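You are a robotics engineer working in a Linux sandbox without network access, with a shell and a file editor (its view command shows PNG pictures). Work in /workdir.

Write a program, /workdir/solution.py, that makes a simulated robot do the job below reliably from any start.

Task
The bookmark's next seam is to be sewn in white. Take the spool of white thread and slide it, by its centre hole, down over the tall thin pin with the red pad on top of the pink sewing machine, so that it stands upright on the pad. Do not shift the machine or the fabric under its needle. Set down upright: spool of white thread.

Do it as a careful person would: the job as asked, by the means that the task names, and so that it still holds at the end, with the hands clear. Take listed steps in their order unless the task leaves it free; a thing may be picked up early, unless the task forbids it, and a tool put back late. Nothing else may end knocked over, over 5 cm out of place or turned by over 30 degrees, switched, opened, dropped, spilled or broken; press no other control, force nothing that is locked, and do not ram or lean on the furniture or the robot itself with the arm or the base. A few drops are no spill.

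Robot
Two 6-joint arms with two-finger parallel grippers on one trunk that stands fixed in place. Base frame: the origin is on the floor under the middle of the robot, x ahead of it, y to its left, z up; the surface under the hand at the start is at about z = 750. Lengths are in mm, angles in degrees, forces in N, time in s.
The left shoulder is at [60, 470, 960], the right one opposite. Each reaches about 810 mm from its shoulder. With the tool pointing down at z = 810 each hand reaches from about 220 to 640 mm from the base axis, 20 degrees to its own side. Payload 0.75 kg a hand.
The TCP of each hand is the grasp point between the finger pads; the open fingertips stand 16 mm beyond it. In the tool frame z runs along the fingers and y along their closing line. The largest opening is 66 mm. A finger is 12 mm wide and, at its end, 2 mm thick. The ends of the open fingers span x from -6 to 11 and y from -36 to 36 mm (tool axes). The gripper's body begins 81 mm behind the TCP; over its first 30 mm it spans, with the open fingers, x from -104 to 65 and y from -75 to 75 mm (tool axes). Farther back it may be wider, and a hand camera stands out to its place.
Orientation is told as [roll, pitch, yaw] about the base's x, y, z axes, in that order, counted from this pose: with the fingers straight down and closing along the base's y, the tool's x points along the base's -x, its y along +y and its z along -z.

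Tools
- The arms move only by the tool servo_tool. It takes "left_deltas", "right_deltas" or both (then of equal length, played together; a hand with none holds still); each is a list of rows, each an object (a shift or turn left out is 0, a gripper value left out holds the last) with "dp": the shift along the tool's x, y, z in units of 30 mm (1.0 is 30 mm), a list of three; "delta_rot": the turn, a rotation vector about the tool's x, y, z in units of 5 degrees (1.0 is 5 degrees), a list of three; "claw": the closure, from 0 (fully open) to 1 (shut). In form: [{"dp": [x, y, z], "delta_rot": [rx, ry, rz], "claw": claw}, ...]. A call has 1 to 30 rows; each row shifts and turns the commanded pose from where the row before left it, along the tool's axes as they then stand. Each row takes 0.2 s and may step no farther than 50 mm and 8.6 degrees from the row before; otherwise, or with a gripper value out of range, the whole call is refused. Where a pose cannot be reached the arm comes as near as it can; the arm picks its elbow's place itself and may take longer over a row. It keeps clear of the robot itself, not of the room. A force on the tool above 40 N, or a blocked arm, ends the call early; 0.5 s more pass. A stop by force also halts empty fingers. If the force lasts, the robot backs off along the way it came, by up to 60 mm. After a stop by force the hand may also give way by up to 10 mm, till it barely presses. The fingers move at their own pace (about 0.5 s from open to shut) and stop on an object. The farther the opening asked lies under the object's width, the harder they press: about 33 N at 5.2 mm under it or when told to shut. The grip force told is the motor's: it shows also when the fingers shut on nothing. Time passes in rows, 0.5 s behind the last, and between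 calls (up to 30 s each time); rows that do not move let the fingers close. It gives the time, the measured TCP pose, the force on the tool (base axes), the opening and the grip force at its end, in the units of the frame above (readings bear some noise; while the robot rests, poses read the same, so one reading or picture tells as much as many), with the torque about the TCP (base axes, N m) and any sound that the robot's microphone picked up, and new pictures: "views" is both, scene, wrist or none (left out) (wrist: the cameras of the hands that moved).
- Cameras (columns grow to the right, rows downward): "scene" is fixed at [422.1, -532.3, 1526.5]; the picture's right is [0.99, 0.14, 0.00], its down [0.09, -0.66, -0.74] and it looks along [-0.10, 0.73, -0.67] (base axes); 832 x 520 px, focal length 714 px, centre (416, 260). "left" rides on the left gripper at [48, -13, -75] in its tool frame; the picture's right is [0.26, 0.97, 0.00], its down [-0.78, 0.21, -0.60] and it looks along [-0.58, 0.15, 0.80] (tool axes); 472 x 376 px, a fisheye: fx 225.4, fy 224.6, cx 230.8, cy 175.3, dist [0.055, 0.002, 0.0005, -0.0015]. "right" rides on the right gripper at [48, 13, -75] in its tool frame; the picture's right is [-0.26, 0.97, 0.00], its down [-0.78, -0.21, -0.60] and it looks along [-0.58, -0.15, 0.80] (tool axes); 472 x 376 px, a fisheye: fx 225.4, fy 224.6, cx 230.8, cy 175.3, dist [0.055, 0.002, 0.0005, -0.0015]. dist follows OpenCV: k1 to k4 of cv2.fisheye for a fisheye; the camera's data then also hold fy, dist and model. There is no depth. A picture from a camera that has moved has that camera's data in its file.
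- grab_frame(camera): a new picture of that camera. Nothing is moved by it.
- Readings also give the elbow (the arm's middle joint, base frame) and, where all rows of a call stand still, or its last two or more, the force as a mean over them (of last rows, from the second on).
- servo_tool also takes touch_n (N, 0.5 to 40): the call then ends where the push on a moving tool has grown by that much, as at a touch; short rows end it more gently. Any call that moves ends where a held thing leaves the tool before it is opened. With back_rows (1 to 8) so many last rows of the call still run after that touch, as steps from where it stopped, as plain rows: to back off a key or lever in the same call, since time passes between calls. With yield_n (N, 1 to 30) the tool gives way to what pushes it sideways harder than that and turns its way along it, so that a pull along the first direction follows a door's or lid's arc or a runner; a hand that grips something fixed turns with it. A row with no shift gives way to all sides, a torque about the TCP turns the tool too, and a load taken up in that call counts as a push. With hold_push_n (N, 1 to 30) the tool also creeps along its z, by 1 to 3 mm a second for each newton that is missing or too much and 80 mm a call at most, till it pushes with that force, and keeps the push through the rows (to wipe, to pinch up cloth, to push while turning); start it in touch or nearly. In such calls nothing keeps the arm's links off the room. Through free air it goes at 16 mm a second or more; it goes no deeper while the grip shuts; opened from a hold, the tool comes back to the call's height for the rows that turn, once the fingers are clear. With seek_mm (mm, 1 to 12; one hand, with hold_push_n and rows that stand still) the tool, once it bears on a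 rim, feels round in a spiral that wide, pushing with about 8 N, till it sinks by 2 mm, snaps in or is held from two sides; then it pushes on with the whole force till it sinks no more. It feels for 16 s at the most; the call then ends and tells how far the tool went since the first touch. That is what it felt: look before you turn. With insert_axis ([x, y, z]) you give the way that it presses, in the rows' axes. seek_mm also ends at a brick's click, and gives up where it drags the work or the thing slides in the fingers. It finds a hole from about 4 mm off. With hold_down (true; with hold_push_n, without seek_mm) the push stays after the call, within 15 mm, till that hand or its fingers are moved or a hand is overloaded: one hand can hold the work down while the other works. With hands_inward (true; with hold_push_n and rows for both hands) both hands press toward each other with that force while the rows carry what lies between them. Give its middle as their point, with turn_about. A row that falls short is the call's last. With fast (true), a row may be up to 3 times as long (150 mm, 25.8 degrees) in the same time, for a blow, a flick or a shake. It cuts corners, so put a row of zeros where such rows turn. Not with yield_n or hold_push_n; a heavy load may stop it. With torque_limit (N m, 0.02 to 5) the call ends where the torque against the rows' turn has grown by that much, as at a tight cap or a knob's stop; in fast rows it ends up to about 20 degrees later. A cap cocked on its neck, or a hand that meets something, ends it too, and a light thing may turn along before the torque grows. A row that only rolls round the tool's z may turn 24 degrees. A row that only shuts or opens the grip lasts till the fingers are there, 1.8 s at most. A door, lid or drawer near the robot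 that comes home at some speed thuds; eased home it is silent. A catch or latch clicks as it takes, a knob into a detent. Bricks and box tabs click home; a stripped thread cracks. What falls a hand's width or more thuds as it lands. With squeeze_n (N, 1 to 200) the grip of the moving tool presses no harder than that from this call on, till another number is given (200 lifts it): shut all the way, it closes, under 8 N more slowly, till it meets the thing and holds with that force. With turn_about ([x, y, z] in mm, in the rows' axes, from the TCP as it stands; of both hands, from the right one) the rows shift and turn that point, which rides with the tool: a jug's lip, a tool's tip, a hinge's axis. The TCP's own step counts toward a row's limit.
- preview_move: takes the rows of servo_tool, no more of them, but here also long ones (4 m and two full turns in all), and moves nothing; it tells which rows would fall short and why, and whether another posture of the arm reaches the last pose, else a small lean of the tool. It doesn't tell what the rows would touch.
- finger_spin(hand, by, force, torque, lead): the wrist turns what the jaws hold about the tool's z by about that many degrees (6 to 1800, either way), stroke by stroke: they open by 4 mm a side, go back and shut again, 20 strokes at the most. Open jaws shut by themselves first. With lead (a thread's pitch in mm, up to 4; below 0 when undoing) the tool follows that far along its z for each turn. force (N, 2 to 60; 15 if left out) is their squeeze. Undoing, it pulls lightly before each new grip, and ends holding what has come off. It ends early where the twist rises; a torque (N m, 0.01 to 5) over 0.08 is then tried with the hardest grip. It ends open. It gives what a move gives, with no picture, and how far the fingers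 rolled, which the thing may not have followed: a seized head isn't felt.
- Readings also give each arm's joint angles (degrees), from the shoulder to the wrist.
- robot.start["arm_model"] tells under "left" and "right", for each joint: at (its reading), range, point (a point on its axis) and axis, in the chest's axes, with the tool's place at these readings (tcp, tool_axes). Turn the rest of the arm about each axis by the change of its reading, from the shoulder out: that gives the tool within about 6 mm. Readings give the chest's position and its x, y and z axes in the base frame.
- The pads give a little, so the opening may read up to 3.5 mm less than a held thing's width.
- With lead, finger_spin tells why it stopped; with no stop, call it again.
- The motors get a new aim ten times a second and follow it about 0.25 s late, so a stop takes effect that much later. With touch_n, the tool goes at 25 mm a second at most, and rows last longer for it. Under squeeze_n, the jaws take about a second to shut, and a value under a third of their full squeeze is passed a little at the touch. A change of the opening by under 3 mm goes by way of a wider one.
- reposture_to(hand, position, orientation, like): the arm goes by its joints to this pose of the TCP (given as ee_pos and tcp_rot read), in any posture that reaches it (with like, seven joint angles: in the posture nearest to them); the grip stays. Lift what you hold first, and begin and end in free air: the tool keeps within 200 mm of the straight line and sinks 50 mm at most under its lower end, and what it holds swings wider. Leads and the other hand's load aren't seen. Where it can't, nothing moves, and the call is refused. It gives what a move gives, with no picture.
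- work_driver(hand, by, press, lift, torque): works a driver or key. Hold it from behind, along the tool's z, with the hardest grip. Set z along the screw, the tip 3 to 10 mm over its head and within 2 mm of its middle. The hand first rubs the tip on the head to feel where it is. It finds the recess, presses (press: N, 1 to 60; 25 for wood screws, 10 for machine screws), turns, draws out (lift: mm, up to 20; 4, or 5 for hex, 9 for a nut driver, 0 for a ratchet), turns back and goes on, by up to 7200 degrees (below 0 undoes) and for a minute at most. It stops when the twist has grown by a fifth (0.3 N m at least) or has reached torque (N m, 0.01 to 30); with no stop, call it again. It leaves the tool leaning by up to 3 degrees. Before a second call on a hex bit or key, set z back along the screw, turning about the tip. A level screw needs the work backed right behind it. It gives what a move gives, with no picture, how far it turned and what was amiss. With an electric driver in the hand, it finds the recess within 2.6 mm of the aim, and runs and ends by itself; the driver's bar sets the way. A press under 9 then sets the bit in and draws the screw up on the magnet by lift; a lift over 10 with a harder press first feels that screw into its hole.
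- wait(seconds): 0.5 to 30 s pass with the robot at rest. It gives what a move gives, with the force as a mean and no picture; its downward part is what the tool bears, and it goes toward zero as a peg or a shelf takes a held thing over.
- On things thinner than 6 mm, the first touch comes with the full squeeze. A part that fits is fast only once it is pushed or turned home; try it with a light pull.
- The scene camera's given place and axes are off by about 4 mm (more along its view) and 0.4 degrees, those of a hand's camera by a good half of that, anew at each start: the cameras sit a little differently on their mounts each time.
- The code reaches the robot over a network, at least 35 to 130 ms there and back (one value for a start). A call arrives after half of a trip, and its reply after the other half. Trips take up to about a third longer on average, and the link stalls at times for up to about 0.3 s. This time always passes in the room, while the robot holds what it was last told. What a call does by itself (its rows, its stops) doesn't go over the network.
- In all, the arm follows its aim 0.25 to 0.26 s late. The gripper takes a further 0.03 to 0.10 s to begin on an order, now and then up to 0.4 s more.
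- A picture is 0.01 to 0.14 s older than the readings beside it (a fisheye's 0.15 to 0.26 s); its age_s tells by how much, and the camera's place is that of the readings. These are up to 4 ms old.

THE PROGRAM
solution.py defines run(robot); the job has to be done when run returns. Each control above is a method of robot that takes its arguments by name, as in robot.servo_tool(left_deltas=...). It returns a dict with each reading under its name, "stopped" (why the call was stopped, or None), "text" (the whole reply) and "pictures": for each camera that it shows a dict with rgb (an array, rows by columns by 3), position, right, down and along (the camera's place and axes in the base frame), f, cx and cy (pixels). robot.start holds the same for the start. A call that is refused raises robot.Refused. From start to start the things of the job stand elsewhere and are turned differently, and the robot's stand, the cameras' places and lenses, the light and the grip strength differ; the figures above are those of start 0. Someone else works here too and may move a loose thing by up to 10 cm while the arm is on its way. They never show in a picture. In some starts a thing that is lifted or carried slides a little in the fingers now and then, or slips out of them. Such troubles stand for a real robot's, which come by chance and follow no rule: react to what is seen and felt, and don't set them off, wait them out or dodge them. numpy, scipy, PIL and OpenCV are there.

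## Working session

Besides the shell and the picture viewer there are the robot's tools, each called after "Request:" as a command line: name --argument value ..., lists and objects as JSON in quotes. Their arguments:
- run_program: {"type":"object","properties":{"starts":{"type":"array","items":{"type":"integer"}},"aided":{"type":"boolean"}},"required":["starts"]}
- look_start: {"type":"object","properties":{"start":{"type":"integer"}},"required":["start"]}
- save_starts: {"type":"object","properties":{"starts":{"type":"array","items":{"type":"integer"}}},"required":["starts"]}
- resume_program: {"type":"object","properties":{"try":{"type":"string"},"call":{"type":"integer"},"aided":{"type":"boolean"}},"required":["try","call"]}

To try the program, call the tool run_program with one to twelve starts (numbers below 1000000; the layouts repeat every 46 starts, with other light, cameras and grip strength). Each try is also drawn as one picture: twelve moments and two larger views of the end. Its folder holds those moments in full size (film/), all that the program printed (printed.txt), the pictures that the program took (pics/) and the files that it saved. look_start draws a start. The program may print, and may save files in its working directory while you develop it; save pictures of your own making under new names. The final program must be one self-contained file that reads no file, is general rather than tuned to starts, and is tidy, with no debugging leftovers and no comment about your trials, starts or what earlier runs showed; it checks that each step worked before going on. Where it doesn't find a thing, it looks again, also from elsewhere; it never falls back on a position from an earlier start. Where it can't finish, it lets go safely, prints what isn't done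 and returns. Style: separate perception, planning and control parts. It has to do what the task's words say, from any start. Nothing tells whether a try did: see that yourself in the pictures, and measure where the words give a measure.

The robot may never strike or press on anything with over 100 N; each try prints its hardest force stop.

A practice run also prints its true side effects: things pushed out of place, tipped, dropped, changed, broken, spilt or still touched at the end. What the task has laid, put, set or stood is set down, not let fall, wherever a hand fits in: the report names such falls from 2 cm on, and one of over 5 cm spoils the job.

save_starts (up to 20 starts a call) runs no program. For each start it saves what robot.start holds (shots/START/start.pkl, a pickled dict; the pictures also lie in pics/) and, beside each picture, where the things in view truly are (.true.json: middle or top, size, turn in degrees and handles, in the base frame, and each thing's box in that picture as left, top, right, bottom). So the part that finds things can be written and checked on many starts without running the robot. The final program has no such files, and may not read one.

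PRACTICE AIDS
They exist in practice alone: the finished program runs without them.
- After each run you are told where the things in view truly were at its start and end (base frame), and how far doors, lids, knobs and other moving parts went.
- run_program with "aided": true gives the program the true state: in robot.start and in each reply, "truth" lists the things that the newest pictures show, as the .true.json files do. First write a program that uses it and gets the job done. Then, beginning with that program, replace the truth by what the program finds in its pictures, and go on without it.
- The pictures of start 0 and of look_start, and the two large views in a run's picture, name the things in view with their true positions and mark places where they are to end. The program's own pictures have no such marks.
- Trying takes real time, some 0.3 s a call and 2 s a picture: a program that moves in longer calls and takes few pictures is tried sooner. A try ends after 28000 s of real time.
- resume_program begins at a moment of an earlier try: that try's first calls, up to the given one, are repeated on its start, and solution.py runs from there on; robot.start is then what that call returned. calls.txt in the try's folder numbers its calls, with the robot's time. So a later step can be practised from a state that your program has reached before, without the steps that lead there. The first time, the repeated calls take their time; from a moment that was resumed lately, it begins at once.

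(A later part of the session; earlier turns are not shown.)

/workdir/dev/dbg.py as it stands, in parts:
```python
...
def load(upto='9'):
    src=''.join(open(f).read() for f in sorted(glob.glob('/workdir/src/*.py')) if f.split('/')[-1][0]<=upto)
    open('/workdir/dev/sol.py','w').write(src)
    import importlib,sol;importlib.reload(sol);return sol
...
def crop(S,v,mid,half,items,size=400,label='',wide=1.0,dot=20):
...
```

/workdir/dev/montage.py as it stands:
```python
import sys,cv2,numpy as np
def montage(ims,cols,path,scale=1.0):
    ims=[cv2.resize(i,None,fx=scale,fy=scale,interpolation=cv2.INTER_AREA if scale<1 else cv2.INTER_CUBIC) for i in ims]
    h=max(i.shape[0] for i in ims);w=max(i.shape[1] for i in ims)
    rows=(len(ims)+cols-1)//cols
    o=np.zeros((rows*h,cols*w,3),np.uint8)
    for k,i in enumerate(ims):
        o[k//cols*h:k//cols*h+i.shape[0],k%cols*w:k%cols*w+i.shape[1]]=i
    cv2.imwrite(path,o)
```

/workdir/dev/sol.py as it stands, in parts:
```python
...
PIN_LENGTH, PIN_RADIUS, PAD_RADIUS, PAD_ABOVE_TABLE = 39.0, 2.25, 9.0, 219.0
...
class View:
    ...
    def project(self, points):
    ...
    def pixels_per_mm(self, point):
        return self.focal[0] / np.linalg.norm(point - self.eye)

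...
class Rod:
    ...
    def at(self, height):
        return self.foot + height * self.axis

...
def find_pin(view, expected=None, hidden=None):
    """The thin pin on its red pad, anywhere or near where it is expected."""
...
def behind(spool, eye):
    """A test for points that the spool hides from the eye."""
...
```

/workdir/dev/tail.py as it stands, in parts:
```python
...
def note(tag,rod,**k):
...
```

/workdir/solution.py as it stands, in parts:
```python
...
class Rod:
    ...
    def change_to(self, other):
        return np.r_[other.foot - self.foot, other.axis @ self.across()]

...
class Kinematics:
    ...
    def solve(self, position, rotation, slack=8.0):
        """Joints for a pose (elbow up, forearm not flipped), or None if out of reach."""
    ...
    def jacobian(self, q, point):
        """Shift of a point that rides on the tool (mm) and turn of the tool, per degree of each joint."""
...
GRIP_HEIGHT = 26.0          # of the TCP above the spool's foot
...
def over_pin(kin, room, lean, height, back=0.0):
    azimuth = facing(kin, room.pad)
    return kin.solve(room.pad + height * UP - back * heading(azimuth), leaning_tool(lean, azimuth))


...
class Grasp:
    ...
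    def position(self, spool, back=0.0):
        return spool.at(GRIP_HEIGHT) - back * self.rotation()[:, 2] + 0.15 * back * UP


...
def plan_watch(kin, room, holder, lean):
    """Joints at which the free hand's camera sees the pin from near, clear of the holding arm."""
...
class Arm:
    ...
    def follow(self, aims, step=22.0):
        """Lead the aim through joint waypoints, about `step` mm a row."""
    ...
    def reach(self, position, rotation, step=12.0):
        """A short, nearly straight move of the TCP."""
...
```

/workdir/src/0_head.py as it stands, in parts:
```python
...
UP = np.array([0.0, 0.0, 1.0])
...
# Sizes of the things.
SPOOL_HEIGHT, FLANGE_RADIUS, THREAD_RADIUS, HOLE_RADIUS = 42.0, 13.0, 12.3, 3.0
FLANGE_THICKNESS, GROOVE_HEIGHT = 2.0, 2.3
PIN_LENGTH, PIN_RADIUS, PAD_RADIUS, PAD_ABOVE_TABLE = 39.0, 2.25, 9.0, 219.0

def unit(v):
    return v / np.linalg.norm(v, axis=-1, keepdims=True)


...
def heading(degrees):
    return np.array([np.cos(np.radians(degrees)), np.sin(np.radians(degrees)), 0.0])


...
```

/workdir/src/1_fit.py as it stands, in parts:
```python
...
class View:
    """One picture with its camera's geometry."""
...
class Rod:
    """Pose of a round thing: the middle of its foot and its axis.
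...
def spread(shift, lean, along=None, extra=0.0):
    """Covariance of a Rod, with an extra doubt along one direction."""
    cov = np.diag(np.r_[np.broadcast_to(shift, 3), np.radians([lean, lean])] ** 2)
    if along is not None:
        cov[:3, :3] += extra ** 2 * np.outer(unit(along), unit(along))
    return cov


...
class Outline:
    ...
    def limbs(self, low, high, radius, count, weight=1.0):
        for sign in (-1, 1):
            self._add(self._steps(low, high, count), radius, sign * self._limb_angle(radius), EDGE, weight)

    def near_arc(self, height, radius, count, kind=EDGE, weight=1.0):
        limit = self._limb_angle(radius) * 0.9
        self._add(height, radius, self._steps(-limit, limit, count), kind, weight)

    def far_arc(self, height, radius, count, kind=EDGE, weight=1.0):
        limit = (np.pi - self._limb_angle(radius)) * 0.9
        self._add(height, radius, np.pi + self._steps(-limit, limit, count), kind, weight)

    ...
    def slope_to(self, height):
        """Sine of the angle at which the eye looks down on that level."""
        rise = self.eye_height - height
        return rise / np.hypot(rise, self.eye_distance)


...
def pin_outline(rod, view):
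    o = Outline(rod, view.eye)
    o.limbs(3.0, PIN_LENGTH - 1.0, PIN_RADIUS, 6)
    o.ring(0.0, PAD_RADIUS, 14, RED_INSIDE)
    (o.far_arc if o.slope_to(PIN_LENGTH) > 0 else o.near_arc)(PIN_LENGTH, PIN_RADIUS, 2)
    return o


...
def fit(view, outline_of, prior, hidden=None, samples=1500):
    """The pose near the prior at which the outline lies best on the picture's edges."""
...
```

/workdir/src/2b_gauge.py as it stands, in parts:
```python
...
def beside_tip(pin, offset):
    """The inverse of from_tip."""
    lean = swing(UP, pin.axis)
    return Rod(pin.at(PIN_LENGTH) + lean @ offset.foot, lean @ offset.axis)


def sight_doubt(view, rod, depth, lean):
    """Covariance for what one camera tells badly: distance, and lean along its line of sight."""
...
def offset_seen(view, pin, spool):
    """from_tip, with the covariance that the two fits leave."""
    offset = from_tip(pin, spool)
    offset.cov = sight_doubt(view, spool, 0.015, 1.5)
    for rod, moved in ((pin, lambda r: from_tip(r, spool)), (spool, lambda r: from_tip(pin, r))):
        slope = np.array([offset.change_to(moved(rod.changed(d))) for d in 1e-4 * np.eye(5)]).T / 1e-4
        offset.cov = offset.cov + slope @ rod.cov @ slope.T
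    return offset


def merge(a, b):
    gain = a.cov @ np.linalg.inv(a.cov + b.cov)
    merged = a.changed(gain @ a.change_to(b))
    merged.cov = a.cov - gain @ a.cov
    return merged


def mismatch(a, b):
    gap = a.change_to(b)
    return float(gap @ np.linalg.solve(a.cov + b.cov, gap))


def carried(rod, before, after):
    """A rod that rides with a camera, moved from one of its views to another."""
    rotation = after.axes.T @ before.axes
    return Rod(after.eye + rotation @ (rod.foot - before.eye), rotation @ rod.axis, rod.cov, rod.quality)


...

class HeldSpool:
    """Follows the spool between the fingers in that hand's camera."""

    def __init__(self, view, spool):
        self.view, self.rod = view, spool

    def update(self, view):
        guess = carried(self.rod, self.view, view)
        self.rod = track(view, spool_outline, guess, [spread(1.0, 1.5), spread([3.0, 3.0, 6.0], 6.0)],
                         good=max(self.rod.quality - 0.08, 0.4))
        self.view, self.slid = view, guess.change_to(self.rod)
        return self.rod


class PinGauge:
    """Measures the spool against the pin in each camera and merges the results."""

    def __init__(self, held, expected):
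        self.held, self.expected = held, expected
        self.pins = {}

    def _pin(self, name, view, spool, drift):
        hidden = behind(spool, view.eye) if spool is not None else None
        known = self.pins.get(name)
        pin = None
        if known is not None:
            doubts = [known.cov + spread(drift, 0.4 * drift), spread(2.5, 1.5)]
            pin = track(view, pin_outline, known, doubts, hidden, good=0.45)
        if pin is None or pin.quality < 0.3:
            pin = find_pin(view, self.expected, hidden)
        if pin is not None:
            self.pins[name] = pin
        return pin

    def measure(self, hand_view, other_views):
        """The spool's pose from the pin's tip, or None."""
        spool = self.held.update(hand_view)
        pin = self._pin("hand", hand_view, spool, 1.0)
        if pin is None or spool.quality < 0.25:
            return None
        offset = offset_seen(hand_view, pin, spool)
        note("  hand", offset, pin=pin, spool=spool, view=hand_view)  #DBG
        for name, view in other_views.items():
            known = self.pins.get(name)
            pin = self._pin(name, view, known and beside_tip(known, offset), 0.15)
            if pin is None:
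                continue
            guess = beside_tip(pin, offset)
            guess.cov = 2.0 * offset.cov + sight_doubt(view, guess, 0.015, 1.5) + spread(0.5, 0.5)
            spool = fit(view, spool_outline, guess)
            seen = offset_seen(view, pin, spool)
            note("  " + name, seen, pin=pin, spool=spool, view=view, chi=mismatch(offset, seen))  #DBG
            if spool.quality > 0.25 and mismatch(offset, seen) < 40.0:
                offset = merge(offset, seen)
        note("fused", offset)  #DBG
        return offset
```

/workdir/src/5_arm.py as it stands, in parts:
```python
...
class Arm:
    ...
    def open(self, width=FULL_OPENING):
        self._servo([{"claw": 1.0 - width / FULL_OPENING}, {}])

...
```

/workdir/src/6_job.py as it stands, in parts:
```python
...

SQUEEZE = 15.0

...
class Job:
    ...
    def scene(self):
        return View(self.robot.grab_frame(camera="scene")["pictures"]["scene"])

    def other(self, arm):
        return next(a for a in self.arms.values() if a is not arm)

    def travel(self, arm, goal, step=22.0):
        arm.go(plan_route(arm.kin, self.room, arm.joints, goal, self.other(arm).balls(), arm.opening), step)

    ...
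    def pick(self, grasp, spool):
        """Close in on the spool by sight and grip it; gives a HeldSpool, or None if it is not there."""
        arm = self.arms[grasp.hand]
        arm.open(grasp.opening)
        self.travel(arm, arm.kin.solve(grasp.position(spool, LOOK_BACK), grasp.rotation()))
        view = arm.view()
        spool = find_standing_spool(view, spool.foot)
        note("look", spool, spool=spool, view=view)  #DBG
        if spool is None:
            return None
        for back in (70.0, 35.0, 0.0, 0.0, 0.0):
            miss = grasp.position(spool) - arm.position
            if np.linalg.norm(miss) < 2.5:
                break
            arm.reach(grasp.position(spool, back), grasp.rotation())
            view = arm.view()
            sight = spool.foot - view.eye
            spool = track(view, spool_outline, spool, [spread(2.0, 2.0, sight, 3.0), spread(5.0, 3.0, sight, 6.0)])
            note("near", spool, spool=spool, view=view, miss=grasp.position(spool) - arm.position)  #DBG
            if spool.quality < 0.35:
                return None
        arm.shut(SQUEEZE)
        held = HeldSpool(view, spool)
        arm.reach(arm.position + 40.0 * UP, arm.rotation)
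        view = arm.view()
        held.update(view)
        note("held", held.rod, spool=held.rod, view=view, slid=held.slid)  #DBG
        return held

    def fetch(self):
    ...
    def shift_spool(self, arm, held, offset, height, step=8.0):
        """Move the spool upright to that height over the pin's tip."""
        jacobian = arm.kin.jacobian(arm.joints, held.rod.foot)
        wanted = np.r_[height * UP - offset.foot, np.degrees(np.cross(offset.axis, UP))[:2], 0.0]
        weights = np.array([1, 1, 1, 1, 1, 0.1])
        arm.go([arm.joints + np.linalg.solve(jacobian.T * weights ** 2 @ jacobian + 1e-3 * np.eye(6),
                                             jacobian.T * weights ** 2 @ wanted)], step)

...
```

View /workdir/view/a.png

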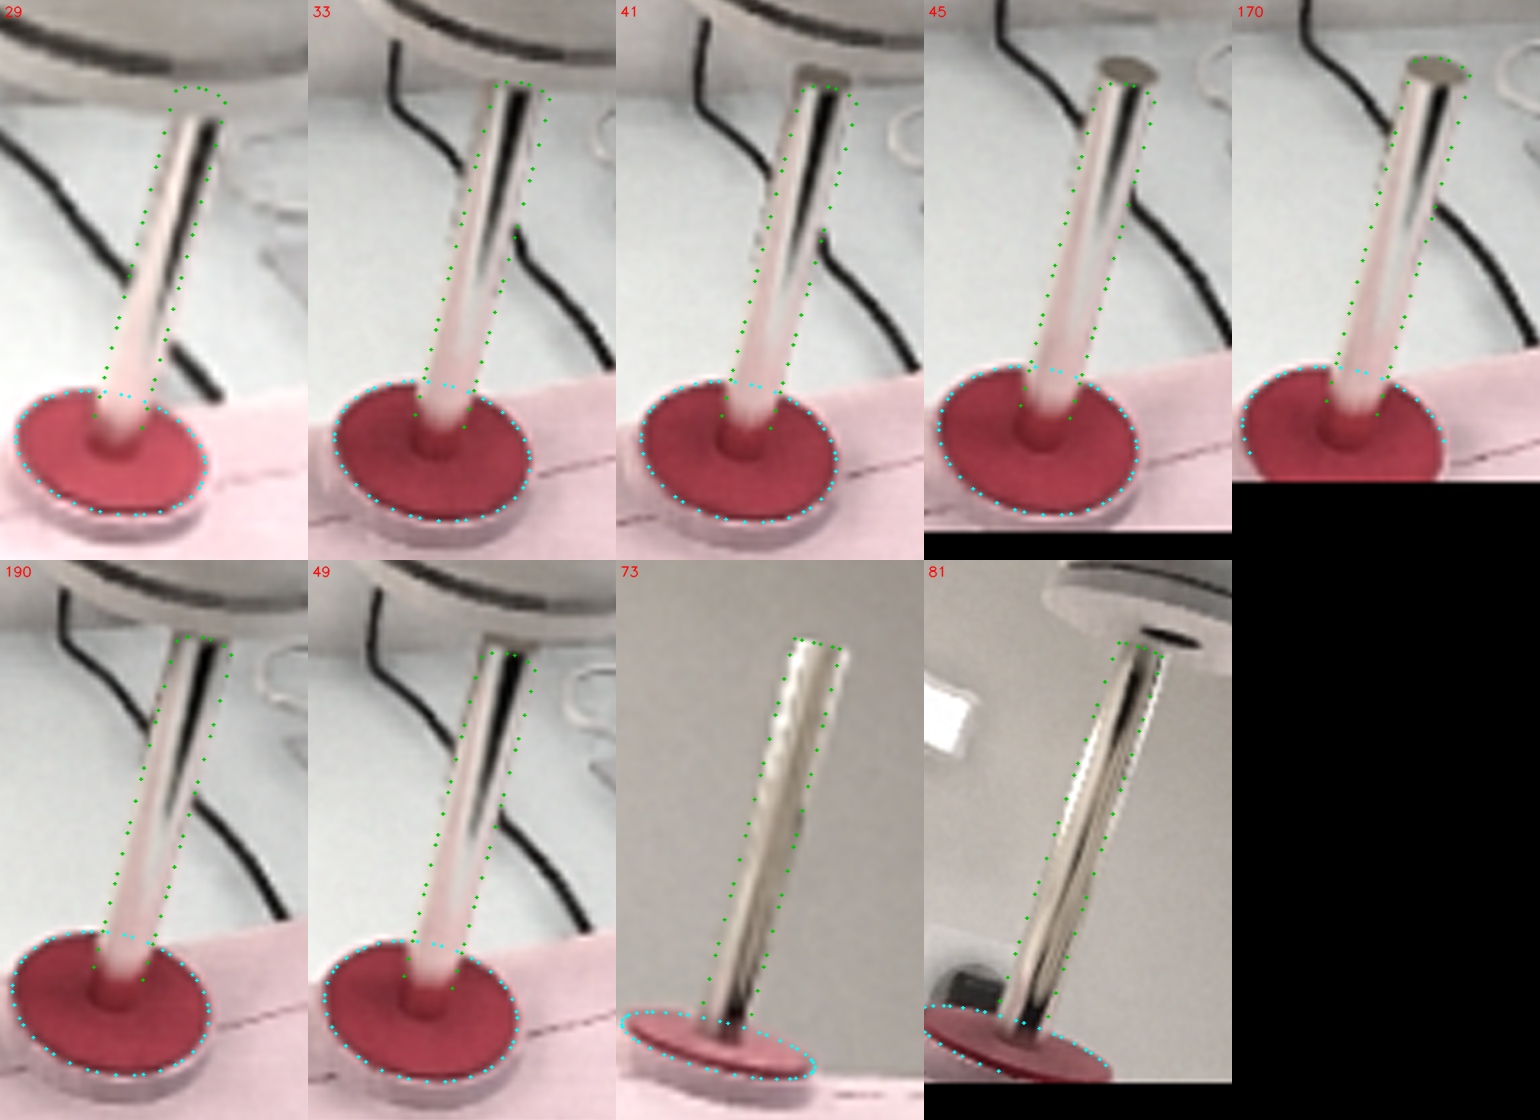

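```bash
cd /workdir/dev; python - <<'EOF'
p='/workdir/src/1_fit.py';t=open(p).read()
t=t.replace("""    (o.far_arc if o.slope_to(PIN_LENGTH) > 0 else o.near_arc)(PIN_LENGTH, PIN_RADIUS, 2)
""","""    o.near_arc(PIN_LENGTH, PIN_RADIUS, 2)
    if o.slope_to(PIN_LENGTH) > 0.15:
        o.far_arc(PIN_LENGTH, PIN_RADIUS, 2)
""").replace("o.limbs(3.0, PIN_LENGTH - 1.0, PIN_RADIUS, 6)","o.limbs(3.0, PIN_LENGTH, PIN_RADIUS, 8)")
open(p,'w').write(t)
EOF
cat > w6.py <<'EOF'
from dbg import *
S=load('2')
data=[]
for run,calls in (('007_start9',(45,50,55,60,65,170,175)),('008_start9',(45,65,73,77))):
  L=pickle.load(open(f'/workdir/runs/{run}/log.pkl','rb'))['log']
  for e in L:
    if e['call'] in calls and e['pic'] is not None and 'hand' in e['tag']:
        v=S.View(e['pic']);pin=S.Rod(*e['pin']);sp=S.Rod(*e['spool'])
        p=S.fit(v,S.pin_outline,S.Rod(pin.foot,pin.axis,S.spread(2.5,3.0)),S.behind(sp,v.eye))
        data.append((v,p,sp))
def q():
    return np.array([S.fit(v,S.pin_outline,S.Rod(p.foot,p.axis,S.spread(3,4.0)),S.behind(sp,v.eye),samples=200).quality for v,p,sp in data])
for R in (8.4,8.6,8.8,9.0,9.2):
    S.PAD_RADIUS=R;S.PIN_RADIUS=2.1;x=q();print('pad',R,x.mean().round(3),x)
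S.PAD_RADIUS=8.8
for r in (1.9,2.0,2.1,2.2,2.3,2.4):
    S.PIN_RADIUS=r;x=q();print('pin',r,x.mean().round(3),x)
def qs():
    return np.array([S.fit(v,S.spool_outline,S.Rod(sp.foot,sp.axis,S.spread(2,2.0)),samples=0).quality for v,p,sp in data])
for n,vals in (('THREAD_RADIUS',(12.0,12.15,12.3,12.45,12.6)),('FLANGE_RADIUS',(12.7,12.85,13,13.15)),('GROOVE_HEIGHT',(1.9,2.1,2.3,2.5,2.7))):
    o=getattr(S,n)
    for r in vals:
        setattr(S,n,r);x=qs();print(n,r,x.mean().round(3),x)
    setattr(S,n,o)
EOF
python w6.py
```

```text
pad 8.4 0.579 [0.62 0.58 0.56 0.57 0.57 0.58 0.58 0.53 0.61 0.61]
pad 8.6 0.601 [0.64 0.6  0.57 0.6  0.61 0.61 0.6  0.53 0.63 0.63]
pad 8.8 0.604 [0.64 0.61 0.58 0.6  0.63 0.6  0.61 0.53 0.63 0.62]
pad 9.0 0.593 [0.62 0.6  0.56 0.58 0.63 0.6  0.61 0.53 0.6  0.61]
pad 9.2 0.567 [0.59 0.53 0.52 0.51 0.62 0.57 0.6  0.53 0.59 0.6 ]
pin 1.9 0.553 [0.57 0.53 0.52 0.53 0.61 0.56 0.58 0.42 0.61 0.6 ]
pin 2.0 0.588 [0.63 0.59 0.52 0.55 0.64 0.61 0.59 0.5  0.64 0.62]
pin 2.1 0.604 [0.64 0.61 0.58 0.6  0.63 0.6  0.61 0.53 0.63 0.62]
pin 2.2 0.592 [0.63 0.59 0.57 0.59 0.6  0.59 0.6  0.53 0.61 0.6 ]
pin 2.3 0.569 [0.6  0.57 0.55 0.57 0.57 0.57 0.59 0.54 0.57 0.57]
pin 2.4 0.549 [0.58 0.54 0.52 0.55 0.54 0.56 0.57 0.52 0.55 0.56]
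THREAD_RADIUS 12.0 0.592 [0.58 0.58 0.58 0.57 0.55 0.59 0.58 0.63 0.65 0.63]
THREAD_RADIUS 12.15 0.628 [0.59 0.6  0.6  0.6  0.59 0.61 0.62 0.67 0.71 0.69]
THREAD_RADIUS 12.3 0.637 [0.59 0.6  0.61 0.61 0.59 0.62 0.62 0.69 0.73 0.71]
THREAD_RADIUS 12.45 0.597 [0.53 0.55 0.55 0.55 0.57 0.57 0.56 0.67 0.71 0.69]
THREAD_RADIUS 12.6 0.53 [0.47 0.48 0.48 0.49 0.5  0.51 0.47 0.62 0.65 0.64]
FLANGE_RADIUS 12.7 0.606 [0.57 0.58 0.58 0.58 0.56 0.58 0.59 0.65 0.69 0.68]
FLANGE_RADIUS 12.85 0.63 [0.59 0.6  0.6  0.6  0.58 0.6  0.62 0.68 0.73 0.7 ]
FLANGE_RADIUS 13 0.637 [0.59 0.6  0.61 0.61 0.59 0.62 0.62 0.69 0.73 0.71]
FLANGE_RADIUS 13.15 0.628 [0.58 0.58 0.59 0.59 0.6  0.61 0.62 0.68 0.72 0.7 ]
GROOVE_HEIGHT 1.9 0.583 [0.53 0.54 0.53 0.54 0.52 0.54 0.55 0.67 0.71 0.69]
GROOVE_HEIGHT 2.1 0.606 [0.55 0.57 0.56 0.57 0.55 0.56 0.58 0.69 0.73 0.71]
GROOVE_HEIGHT 2.3 0.637 [0.59 0.6  0.61 0.61 0.59 0.62 0.62 0.69 0.73 0.71]
GROOVE_HEIGHT 2.5 0.627 [0.58 0.58 0.59 0.59 0.6  0.61 0.62 0.67 0.72 0.69]
GROOVE_HEIGHT 2.7 0.588 [0.54 0.54 0.55 0.54 0.57 0.56 0.58 0.65 0.68 0.67]
```

```bash
cd /workdir; python - <<'EOF'
p='/workdir/src/0_head.py';t=open(p).read()
t=t.replace("42.0, 13.0, 12.3, 3.0","42.0, 13.0, 12.25, 2.9").replace("= 2.0, 2.3","= 2.0, 2.35").replace("39.0, 2.25, 9.0, 219.0","39.0, 2.1, 8.7, 219.0")
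open(p,'w').write(t)
p='/workdir/src/2b_gauge.py';t=open(p).read()
a=t.index("class PinGauge");
t=t[:a]+'''class PinGauge:
    """Measures the spool against the pin in each camera and merges the results."""

    def __init__(self, held, expected):
        self.held, self.expected = held, expected
        self.first_pins = {}

    def _pin(self, name, view, spool, doubt):
        """The pin in this camera, sought afresh around where the camera first saw it."""
        hidden = behind(spool, view.eye) if spool is not None else None
        if name in self.first_pins:
            first = self.first_pins[name]
            pin = fit(view, pin_outline, Rod(first.foot, first.axis, doubt), hidden)
            if pin.quality > 0.25:
                return pin
        pin = find_pin(view, self.expected, hidden)
        if pin is not None:
            self.first_pins.setdefault(name, pin)
        return pin

    def measure(self, hand_view, other_views):
        """The spool's pose from the pin's tip, or None."""
        spool = self.held.update(hand_view)
        pin = self._pin("hand", hand_view, spool, spread(2.5, 1.2))
        if pin is None or spool.quality < 0.25:
            return None
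        offset = offset_seen(hand_view, pin, spool)
        note("  hand", offset, pin=pin, spool=spool, view=hand_view)  #DBG
        for name, view in other_views.items():
            first = self.first_pins.get(name)
            pin = self._pin(name, view, first and beside_tip(first, offset), spread(0.6, 0.25))
            if pin is None:
                continue
            guess = beside_tip(pin, offset)
            guess.cov = 2.0 * offset.cov + sight_doubt(view, guess, 0.015, 1.5) + spread(0.5, 0.5)
            spool = fit(view, spool_outline, guess)
            seen = offset_seen(view, pin, spool)
            note("  " + name, seen, pin=pin, spool=spool, view=view, chi=mismatch(offset, seen))  #DBG
            if spool.quality > 0.25 and mismatch(offset, seen) < 40.0:
                offset = merge(offset, seen)
        note("fused", offset)  #DBG
        return offset


'''
t=t.replace("offset.cov = sight_doubt(view, spool, 0.015, 1.5)","offset.cov = sight_doubt(view, spool, 0.025, 2.0)")
open(p,'w').write(t)
EOF
cat > dev/w7.py <<'EOF'
# replay the gauge over logged pictures
from dbg import *
S=load('2')
cur=[]
S.note=lambda tag,rod,**k: cur.append((tag,rod,k))
def replay(run,show=()):
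    L=pickle.load(open(f'/workdir/runs/{run}/log.pkl','rb'))['log']
    g=None;views={};ims=[]
    for e in L:
        t=e['tag'].strip()
        if t=='held': held=S.HeldSpool(S.View(e['pic']),S.Rod(*e['spool']))
        if t in('hand','watch','scene'):
            views[t]=S.View(e['pic'])
            if t=='hand' and g is None: g=S.PinGauge(held,e['pin'][0])
        if t=='fused':
            if len(views)<3: views={};continue
            cur.clear();h=views.pop('hand');o=g.measure(h,views);views={}
            if o is None: print(e['call'],None);continue
            s=f"{e['call']} {o.foot} {np.degrees(o.axis[:2])} T{e['truth']} "
            for tag,r,k in cur[:-1]:
                d=S.unit(k['spool'].foot-k['view'].eye);hh=S.unit(np.cross(d,S.UP));u=np.cross(hh,d);x=r.foot-o.foot
                s+=f"|{tag.strip()[0]} {x@hh:.2f} {x@u:.2f} {x@d:.1f} L{np.degrees((r.axis-o.axis)@hh):.1f} {np.degrees((r.axis-o.axis)@d):.1f} q{k['pin'].quality:.2f},{k['spool'].quality:.2f}"
                if e['call'] in show:
                    v=k['view'];ims.append(crop(S,v,v.project(k['pin'].at(42)),52*v.pixels_per_mm(k['pin'].foot),[(S.pin_outline,k['pin']),(S.spool_outline,k['spool'])],size=560,wide=.5,label=f"{run}\n{e['call']}{tag}",dot=14))
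            print(s)
    return ims
if __name__=='__main__':
    replay('008_start9')
EOF
cd dev; python w7.py
```

```text
29 [-30.28  29.29  25.  ] [ 1.51 -0.44] T([491.0, 91.0, 1052.0], 1) |h 0.21 -1.28 4.1 L0.1 0.9 q0.73,0.58|w 0.39 0.68 9.7 L0.0 1.9 q0.38,0.43|s 0.03 0.29 14.0 L-0.0 0.1 q0.80,0.66
33 [-0.99  1.97  7.05] [ 1.43 -0.35] T([520.0, 61.0, 1036.0], 0) |h -0.06 -1.05 5.8 L-0.6 1.1 q0.67,0.60|w 0.27 0.99 10.4 L0.9 1.0 q0.34,0.48|s -0.20 0.82 13.6 L-0.9 -0.2 q0.81,0.63
37 [2.61 1.15 6.09] [0.96 1.03] T([524.0, 62.0, 1035.0], 2) |h 0.06 -1.38 5.6 L-0.4 0.8 q0.61,0.62|w 0.15 1.11 10.6 L0.7 0.4 q0.36,0.49|s 0.06 0.86 13.0 L-0.7 -0.1 q0.81,0.64
41 [-1.17 -0.86  6.65] [ 0.56 -1.28] T([522.0, 60.0, 1036.0], 1) |h 0.10 -0.23 5.9 L0.3 0.3 q0.56,0.63|w 0.11 1.68 7.2 L0.0 0.9 q0.38,0.27|s 1.42 2.20 8.8 L0.2 0.9 q0.81,0.60
45 [ 1.79 -0.91 12.56] [-0.56  0.54] T([522.0, 60.0, 1041.0], 2) |h 0.08 -1.47 4.9 L0.0 1.6 q0.57,0.63|w 0.73 0.68 2.9 L0.9 1.2 q0.39,0.33|s -0.11 1.59 11.1 L-0.4 -0.3 q0.81,0.63
49 [2.77 0.35 6.83] [1.   0.35] T([523.0, 61.0, 1035.0], 1) |h -0.15 -1.67 4.4 L-0.8 1.1 q0.67,0.63|w 0.57 0.25 3.8 L0.8 0.2 q0.40,0.27|s -0.43 1.07 13.2 L-0.9 -0.1 q0.81,0.66
53 [16.2  -0.87 -7.09] [  9.14 -11.68] T([536.0, 58.0, 1025.0], 30) |h 0.15 0.92 5.8 L0.7 -5.2 q0.57,0.38|w -2.54 -0.27 -2.6 L-3.7 -3.0 q0.42,0.24|s -0.19 0.92 -17.4 L1.3 0.7 q0.68,0.39
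57 [7.52 3.06 6.35] [ 16.59 -16.88] T([531.0, 59.0, 1034.0], 33) |h 0.30 1.45 10.6 L-0.5 -1.1 q0.57,0.44|w -0.12 0.62 4.4 L1.6 1.6 q0.38,0.35|s -0.13 0.43 -2.7 L-0.9 -0.5 q0.81,0.46
61 [6.32 3.26 3.79] [ 17.82 -18.07] T([531.0, 59.0, 1029.0], 34) |h 0.33 2.46 12.0 L0.0 -2.7 q0.58,0.46|w -0.16 0.19 4.9 L0.5 0.9 q0.36,0.29|s -3.28 2.99 7.2 L3.7 -1.6 q0.82,0.63
65 [-29.42  43.73  22.13] [-5.87  1.12] T([486.0, 104.0, 1048.0], 2) |h 0.54 1.29 11.8 L0.1 -2.9 q0.49,0.40|w -0.30 0.02 2.5 L0.8 -0.3 q0.36,0.28|s -3.14 -0.72 13.8 L2.7 -4.5 q0.76,0.58
69 [-19.45  19.17 -36.59] [-6.26  2.31] T([487.0, 105.0, 985.0], 1) |h 0.21 -0.99 -13.0 L0.2 -2.1 q0.37,0.41|w -19.62 -7.24 1.7 L-3.3 0.5 q0.38,0.22|s 0.09 0.29 -4.7 L0.1 -1.6 q0.73,0.44
73 [-25.68  40.16   7.84] [-14.03   5.05] T([485.0, 105.0, 1033.0], 3) |h 0.18 2.99 6.9 L0.3 8.0 q0.62,0.41|w 0.05 0.91 2.9 L-2.1 -0.6 q0.43,0.35|s -0.09 0.53 25.2 L0.2 -3.0 q0.75,0.39
77 [-25.45  39.66   6.27] [-13.57   4.67] T([486.0, 104.0, 1031.0], 3) |h 0.05 3.42 6.9 L0.1 7.7 q0.62,0.40|w 0.08 1.01 0.8 L-2.7 0.1 q0.39,0.32|s 0.02 0.42 28.8 L0.1 -4.6 q0.75,0.44
81 [-0.18 -0.96  2.42] [-3.31  2.57] T([519.0, 61.0, 1031.0], 3) |h -0.23 1.91 12.7 L0.2 -6.9 q0.59,0.41|w 0.52 -0.31 2.2 L0.2 -0.5 q0.33,0.32|s -1.05 0.58 3.4 L0.9 -0.6 q0.64,0.64
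```

```bash
cd /workdir/dev; cat > w8.py <<'EOF'
from w7 import *
import w7
for L,R,r in ((40,9.0,2.2),(40.5,9,2.2),(41,9.2,2.2)):
    S.PIN_LENGTH,S.PAD_RADIUS,S.PIN_RADIUS=L,R,r
    print(L,R,r)
    import io,contextlib
    f=io.StringIO()
    with contextlib.redirect_stdout(f): ims=replay('008_start9',(33,49))
    print('\n'.join(f.getvalue().split('\n')[:6]))
    if L==40.5: montage(ims,6,'/workdir/view/a.png')
EOF
python w8.py
```

```text
40 9.0 2.2
29 [-30.63  29.7   24.74] [ 1.44 -0.33] T([491.0, 91.0, 1052.0], 1) |h 0.08 -0.53 -0.2 L0.2 0.8 q0.72,0.58|w 0.38 0.56 7.9 L-0.2 1.2 q0.44,0.44|s 0.00 0.12 9.6 L0.2 0.1 q0.79,0.66
33 [-0.87  1.96  6.97] [ 1.18 -0.2 ] T([520.0, 61.0, 1036.0], 0) |h -0.16 -0.33 2.0 L-0.6 1.3 q0.67,0.60|w 0.13 0.73 8.2 L0.8 0.6 q0.32,0.50|s -0.15 0.49 9.3 L-0.9 -0.3 q0.80,0.64
37 [2.39 1.16 5.97] [0.73 0.95] T([524.0, 62.0, 1035.0], 2) |h 0.12 -0.49 2.3 L-0.1 1.0 q0.57,0.62|w -0.09 0.83 8.8 L0.5 -0.4 q0.39,0.49|s 0.32 0.54 8.5 L-0.5 -0.1 q0.81,0.64
41 [0.29 0.65 7.11] [-0.59  2.21] T([522.0, 60.0, 1036.0], 1) |h 0.10 -0.12 2.2 L-0.1 2.9 q0.64,0.63|w 0.08 0.23 3.2 L3.0 0.5 q0.42,0.24|s 0.27 0.79 8.1 L-0.4 -1.5 q0.81,0.63
45 [ 1.9  -0.8  12.74] [-0.37  0.45] T([522.0, 60.0, 1041.0], 2) |h 0.01 -1.10 1.6 L-0.2 1.1 q0.58,0.63|w 0.62 0.20 1.3 L0.8 0.3 q0.38,0.32|s -0.22 1.17 7.3 L-0.5 -0.1 q0.81,0.64
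49 [1.97 1.15 6.29] [0.49 1.21] T([523.0, 61.0, 1035.0], 1) |h 0.07 -0.17 1.9 L-0.2 1.8 q0.62,0.63|w 0.00 0.87 8.5 L0.5 1.0 q0.41,0.50|s 0.13 0.58 9.0 L-0.6 -0.6 q0.81,0.65
40.5 9 2.2
29 [-30.66  29.69  25.01] [ 1.55 -0.53] T([491.0, 91.0, 1052.0], 1) |h 0.07 -1.09 -0.0 L0.1 0.7 q0.72,0.58|w -0.09 1.00 6.4 L-0.0 0.9 q0.42,0.44|s 0.12 -0.28 8.2 L-0.0 0.3 q0.77,0.66
33 [-0.49  1.58  7.17] [ 1.32 -0.51] T([520.0, 61.0, 1036.0], 0) |h -0.25 -1.13 1.8 L-0.8 1.1 q0.67,0.60|w 0.26 0.67 6.2 L0.9 0.9 q0.32,0.51|s -0.36 0.37 8.9 L-1.0 -0.0 q0.81,0.64
37 [3.24 0.89 6.02] [1.04 0.93] T([524.0, 62.0, 1035.0], 2) |h -0.22 -1.24 1.6 L-0.8 0.9 q0.62,0.62|w 0.29 0.63 6.6 L0.9 0.5 q0.37,0.52|s -0.33 0.50 7.9 L-0.9 0.1 q0.81,0.64
41 [-0.49 -0.79  7.56] [ 0.08 -0.31] T([522.0, 60.0, 1036.0], 1) |h 0.41 -0.91 2.3 L0.6 1.3 q0.54,0.63|w -0.21 0.77 6.2 L0.3 1.1 q0.37,0.39|s 1.01 0.91 4.5 L0.0 0.1 q0.81,0.61
45 [ 1.9  -0.82 13.02] [-0.06  0.16] T([522.0, 60.0, 1041.0], 2) |h -0.02 -1.37 1.8 L-0.2 1.3 q0.58,0.63|w 0.58 0.37 0.1 L1.0 0.4 q0.40,0.31|s -0.25 0.86 6.6 L-0.6 0.2 q0.81,0.64
49 [2.46 0.93 6.62] [0.78 0.99] T([523.0, 61.0, 1035.0], 1) |h -0.13 -0.20 1.1 L-0.5 2.6 q0.64,0.63|w 0.11 0.61 6.2 L0.6 1.2 q0.35,0.47|s -0.22 0.31 8.8 L-0.8 -0.4 q0.81,0.65
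41 9.2 2.2
29 [-30.92  30.1   25.1 ] [ 1.59 -0.46] T([491.0, 91.0, 1052.0], 1) |h 0.05 -0.79 -2.5 L0.1 0.6 q0.73,0.58|w -0.69 1.20 4.1 L-0.1 0.4 q0.40,0.44|s 0.31 -0.67 9.0 L-0.1 0.3 q0.74,0.66
33 [-0.78  1.84  7.22] [ 1.2  -0.34] T([520.0, 61.0, 1036.0], 0) |h -0.26 -0.53 -0.2 L-0.7 1.2 q0.66,0.60|w -0.01 0.64 3.9 L0.7 0.7 q0.33,0.52|s -0.18 -0.06 7.0 L-0.9 -0.3 q0.78,0.64
37 [2.29 0.14 6.63] [ 0.56 -0.05] T([524.0, 62.0, 1035.0], 2) |h 0.25 -0.99 -0.3 L0.2 0.7 q0.57,0.62|w -0.37 0.65 5.2 L0.1 -0.6 q0.36,0.51|s 0.73 0.14 6.4 L-0.2 0.4 q0.79,0.65
41 [0.45 0.4  7.41] [0.46 1.05] T([522.0, 60.0, 1036.0], 1) |h -0.01 -0.44 0.0 L-0.4 1.5 q0.65,0.63|w -0.08 0.40 2.2 L0.8 1.3 q0.40,0.42|s 0.09 0.32 5.7 L-0.8 -0.6 q0.78,0.62
45 [ 1.76 -0.7  13.29] [-0.09  0.17] T([522.0, 60.0, 1041.0], 2) |h -0.05 -1.22 0.0 L-0.3 1.0 q0.58,0.63|w 0.35 0.29 -2.1 L0.8 0.1 q0.37,0.31|s -0.15 0.46 5.1 L-0.6 0.1 q0.77,0.64
49 [2.4  1.08 6.66] [0.66 1.17] T([523.0, 61.0, 1035.0], 1) |h -0.13 -0.32 -0.6 L-0.5 1.9 q0.66,0.63|w -0.03 0.61 3.8 L0.5 1.0 q0.39,0.48|s -0.16 -0.02 7.5 L-0.8 -0.7 q0.78,0.66
```

View /workdir/view/a.png

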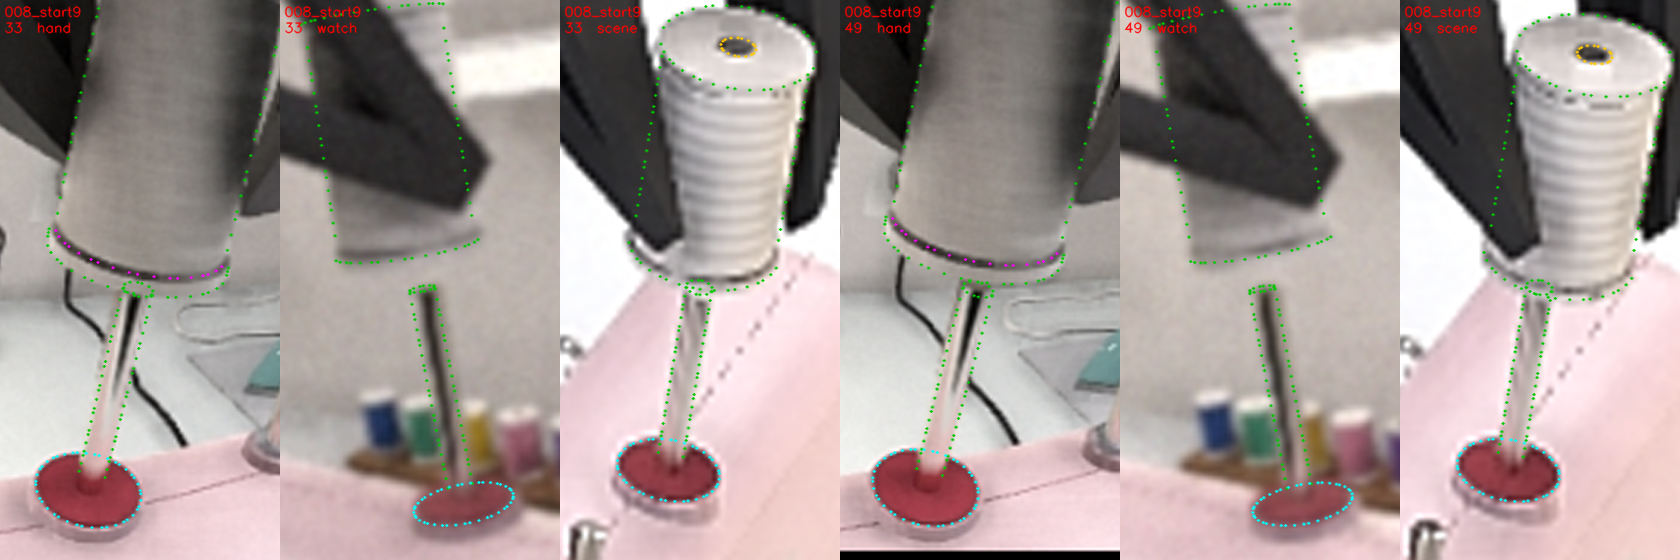

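```bash
cd /workdir; python - <<'EOF'
p='/workdir/src/0_head.py';t=open(p).read()
t=t.replace("39.0, 2.1, 8.7, 219.0","40.0, 2.2, 9.1, 219.0")
open(p,'w').write(t)
p='/workdir/src/2b_gauge.py';t=open(p).read()
a=t.index("class HeldSpool");b=t.index("class PinGauge")
t=t[:a]+'''class HeldSpool:
    """Follows the spool between the fingers in that hand's camera."""

    def __init__(self, view, spool, tcp, closing):
        self.view, self.rod = view, spool
        self.pivot = Rod(tcp, closing)      # the spool turns easily about the line between the pads
        self.usual = 0.5                    # how well its outline fits, as a rule

    def _slipped(self, guess):
        """Poses to which the spool may have slid and turned."""
        for angle in (0, 8, -8, 16, -16, 24, -24, 34, -34, 46, -46):
            rotation = Rotation.from_rotvec(angle * self.pivot.axis, degrees=True).as_matrix()
            yield Rod(self.pivot.foot + rotation @ (guess.foot - self.pivot.foot), rotation @ guess.axis,
                      spread([3.0, 3.0, 5.0], 4.0))

    def update(self, view):
        guess = carried(self.rod, self.view, view)
        self.pivot = carried(self.pivot, self.view, view)
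        rod = fit(view, spool_outline, Rod(guess.foot, guess.axis, spread(1.0, 1.5)))
        if rod.quality < 0.88 * self.usual:
            wide = max((fit(view, spool_outline, pose, samples=700) for pose in self._slipped(guess)),
                       key=lambda r: r.quality)
            if wide.quality > rod.quality + 0.03:
                rod = fit(view, spool_outline, Rod(wide.foot, wide.axis, spread(1.5, 3.0)))
        self.usual = max(0.7 * self.usual + 0.3 * rod.quality, 0.45)
        self.view, self.rod, self.slid = view, rod, guess.change_to(rod)
        return rod


'''+t[b:]
open(p,'w').write(t)
p='/workdir/src/6_job.py';t=open(p).read()
t=t.replace("HeldSpool(view, spool)","HeldSpool(view, spool, grasp.position(spool), grasp.rotation()[:, 1])").replace("SQUEEZE = 15.0","SQUEEZE = 30.0")
open(p,'w').write(t)
EOF
cat > dev/e6.py <<'EOF'


class Thr:
    def __init__(s,job,arm,held,gauge,watcher):
        s.job,s.arm,s.held,s.gauge,s.watcher=job,arm,held,gauge,watcher
    def look(s,full=True):
        a=s.arm
        o=s.gauge.measure(a.view(),{"watch":s.watcher.view(),"scene":s.job.scene()} if full else {})
        if o is None: _OUT.write('look failed\n');return None
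        if full:
            old=getattr(s,'tip',None)
            s.grip=a.rotation.T@(s.held.rod.foot-a.position)
            s.tip=s.held.rod.foot-o.foot
            _OUT.write(f'    tip {s.tip} grip {s.grip} axis {np.degrees(a.rotation.T@s.held.rod.axis)}\n')
        return o
    def foot(s): return s.arm.position+s.arm.rotation@s.grip
    def off(s): return s.foot()-s.tip
    def steer(s,target,drop,k=0.7):
        a=s.arm;J=a.kin.jacobian(a.joints,s.foot())[:3]
        e=k*np.clip(np.array(target)-s.off()[:2],-3,3)
        sh=drop/-J[2,1]
        w,p=np.linalg.solve(J[:2][:,[0,4]],e-J[:2,1]*sh)
        aim=a.aim+[w,sh,0,0,p,0]
        if drop>0: aim[1]=max(aim[1],a.joints[1]-0.45)
        a.follow([aim])
        _OUT.write(f'      off {s.off()} push {s.push():.1f}\n')
    def push(s):
        a=s.arm
        return (a.aim[1]-a.joints[1]+0.3)*10
    def lift(s,h):
        a=s.arm;a.reach(a.position+h*UP,a.rotation,step=5)

def trial(t,d):
    for i in range(25):
        o=t.off();near=np.linalg.norm(o[:2]-d)
        if o[2]<7 and near<0.8: break
        t.steer(d,min(2.5,o[2]-5) if o[2]>6 else 0)
    t.look()
    for i in range(30):
        o=t.off();near=np.linalg.norm(o[:2]-d)
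        t.steer(d,1.3 if near<0.7 or o[2]>3.5 else 0)
        if t.off()[2]<-6 or t.push()>6: break
    _OUT.write(f'TOUCH d={d} off {t.off()} push {t.push():.1f}\n')
    o=t.look()
    if o.foot[2]>-3:
        for i in range(16):
            t.steer((0,0) if i<6 else 1.2*heading(i*72)[:2],0.5 if t.push()<5 else 0)
            if t.off()[2]<-5: break
        _OUT.write(f'SLID i={i} off {t.off()} push {t.push():.1f}\n')
        o=t.look()
    return o

def run(robot):
    job=Job(robot)
    grasp,held=job.fetch()
    arm=job.arms[grasp.hand];watcher=job.other(arm)
    job.travel(arm, over_pin(arm.kin, job.room, grasp.lean, PIN_LENGTH + GRIP_HEIGHT + 22.0, 45.0))
    job.travel(watcher, plan_watch(watcher.kin, job.room, arm.kin, grasp.lean))
    t=Thr(job,arm,held,PinGauge(held,job.room.pad),watcher)
    job.shift_spool(arm,held,t.look(),20.0)
    t.look()
    for d in ((0,0),(1.2,1.2),(-1.2,1.2),(0,0)):
        o=trial(t,np.array(d))
        if d==(0,0) and getattr(t,'second',0): break
        t.second=1
        t.lift(18-o.foot[2])
        o=t.look()
        job.shift_spool(arm,held,o,18.0)
    if o.foot[2]<-3:
        xy=t.off()[:2]
        for i in range(25):
            t.steer(xy,3.0,0.4)
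            if i%4==3: t.look()
            if t.push()>8: break
        t.look()
        arm.open(40)
        t.look()
EOF
cat src/*.py dev/e6.py dev/tail.py > solution.py
```

```text
(no output)
```

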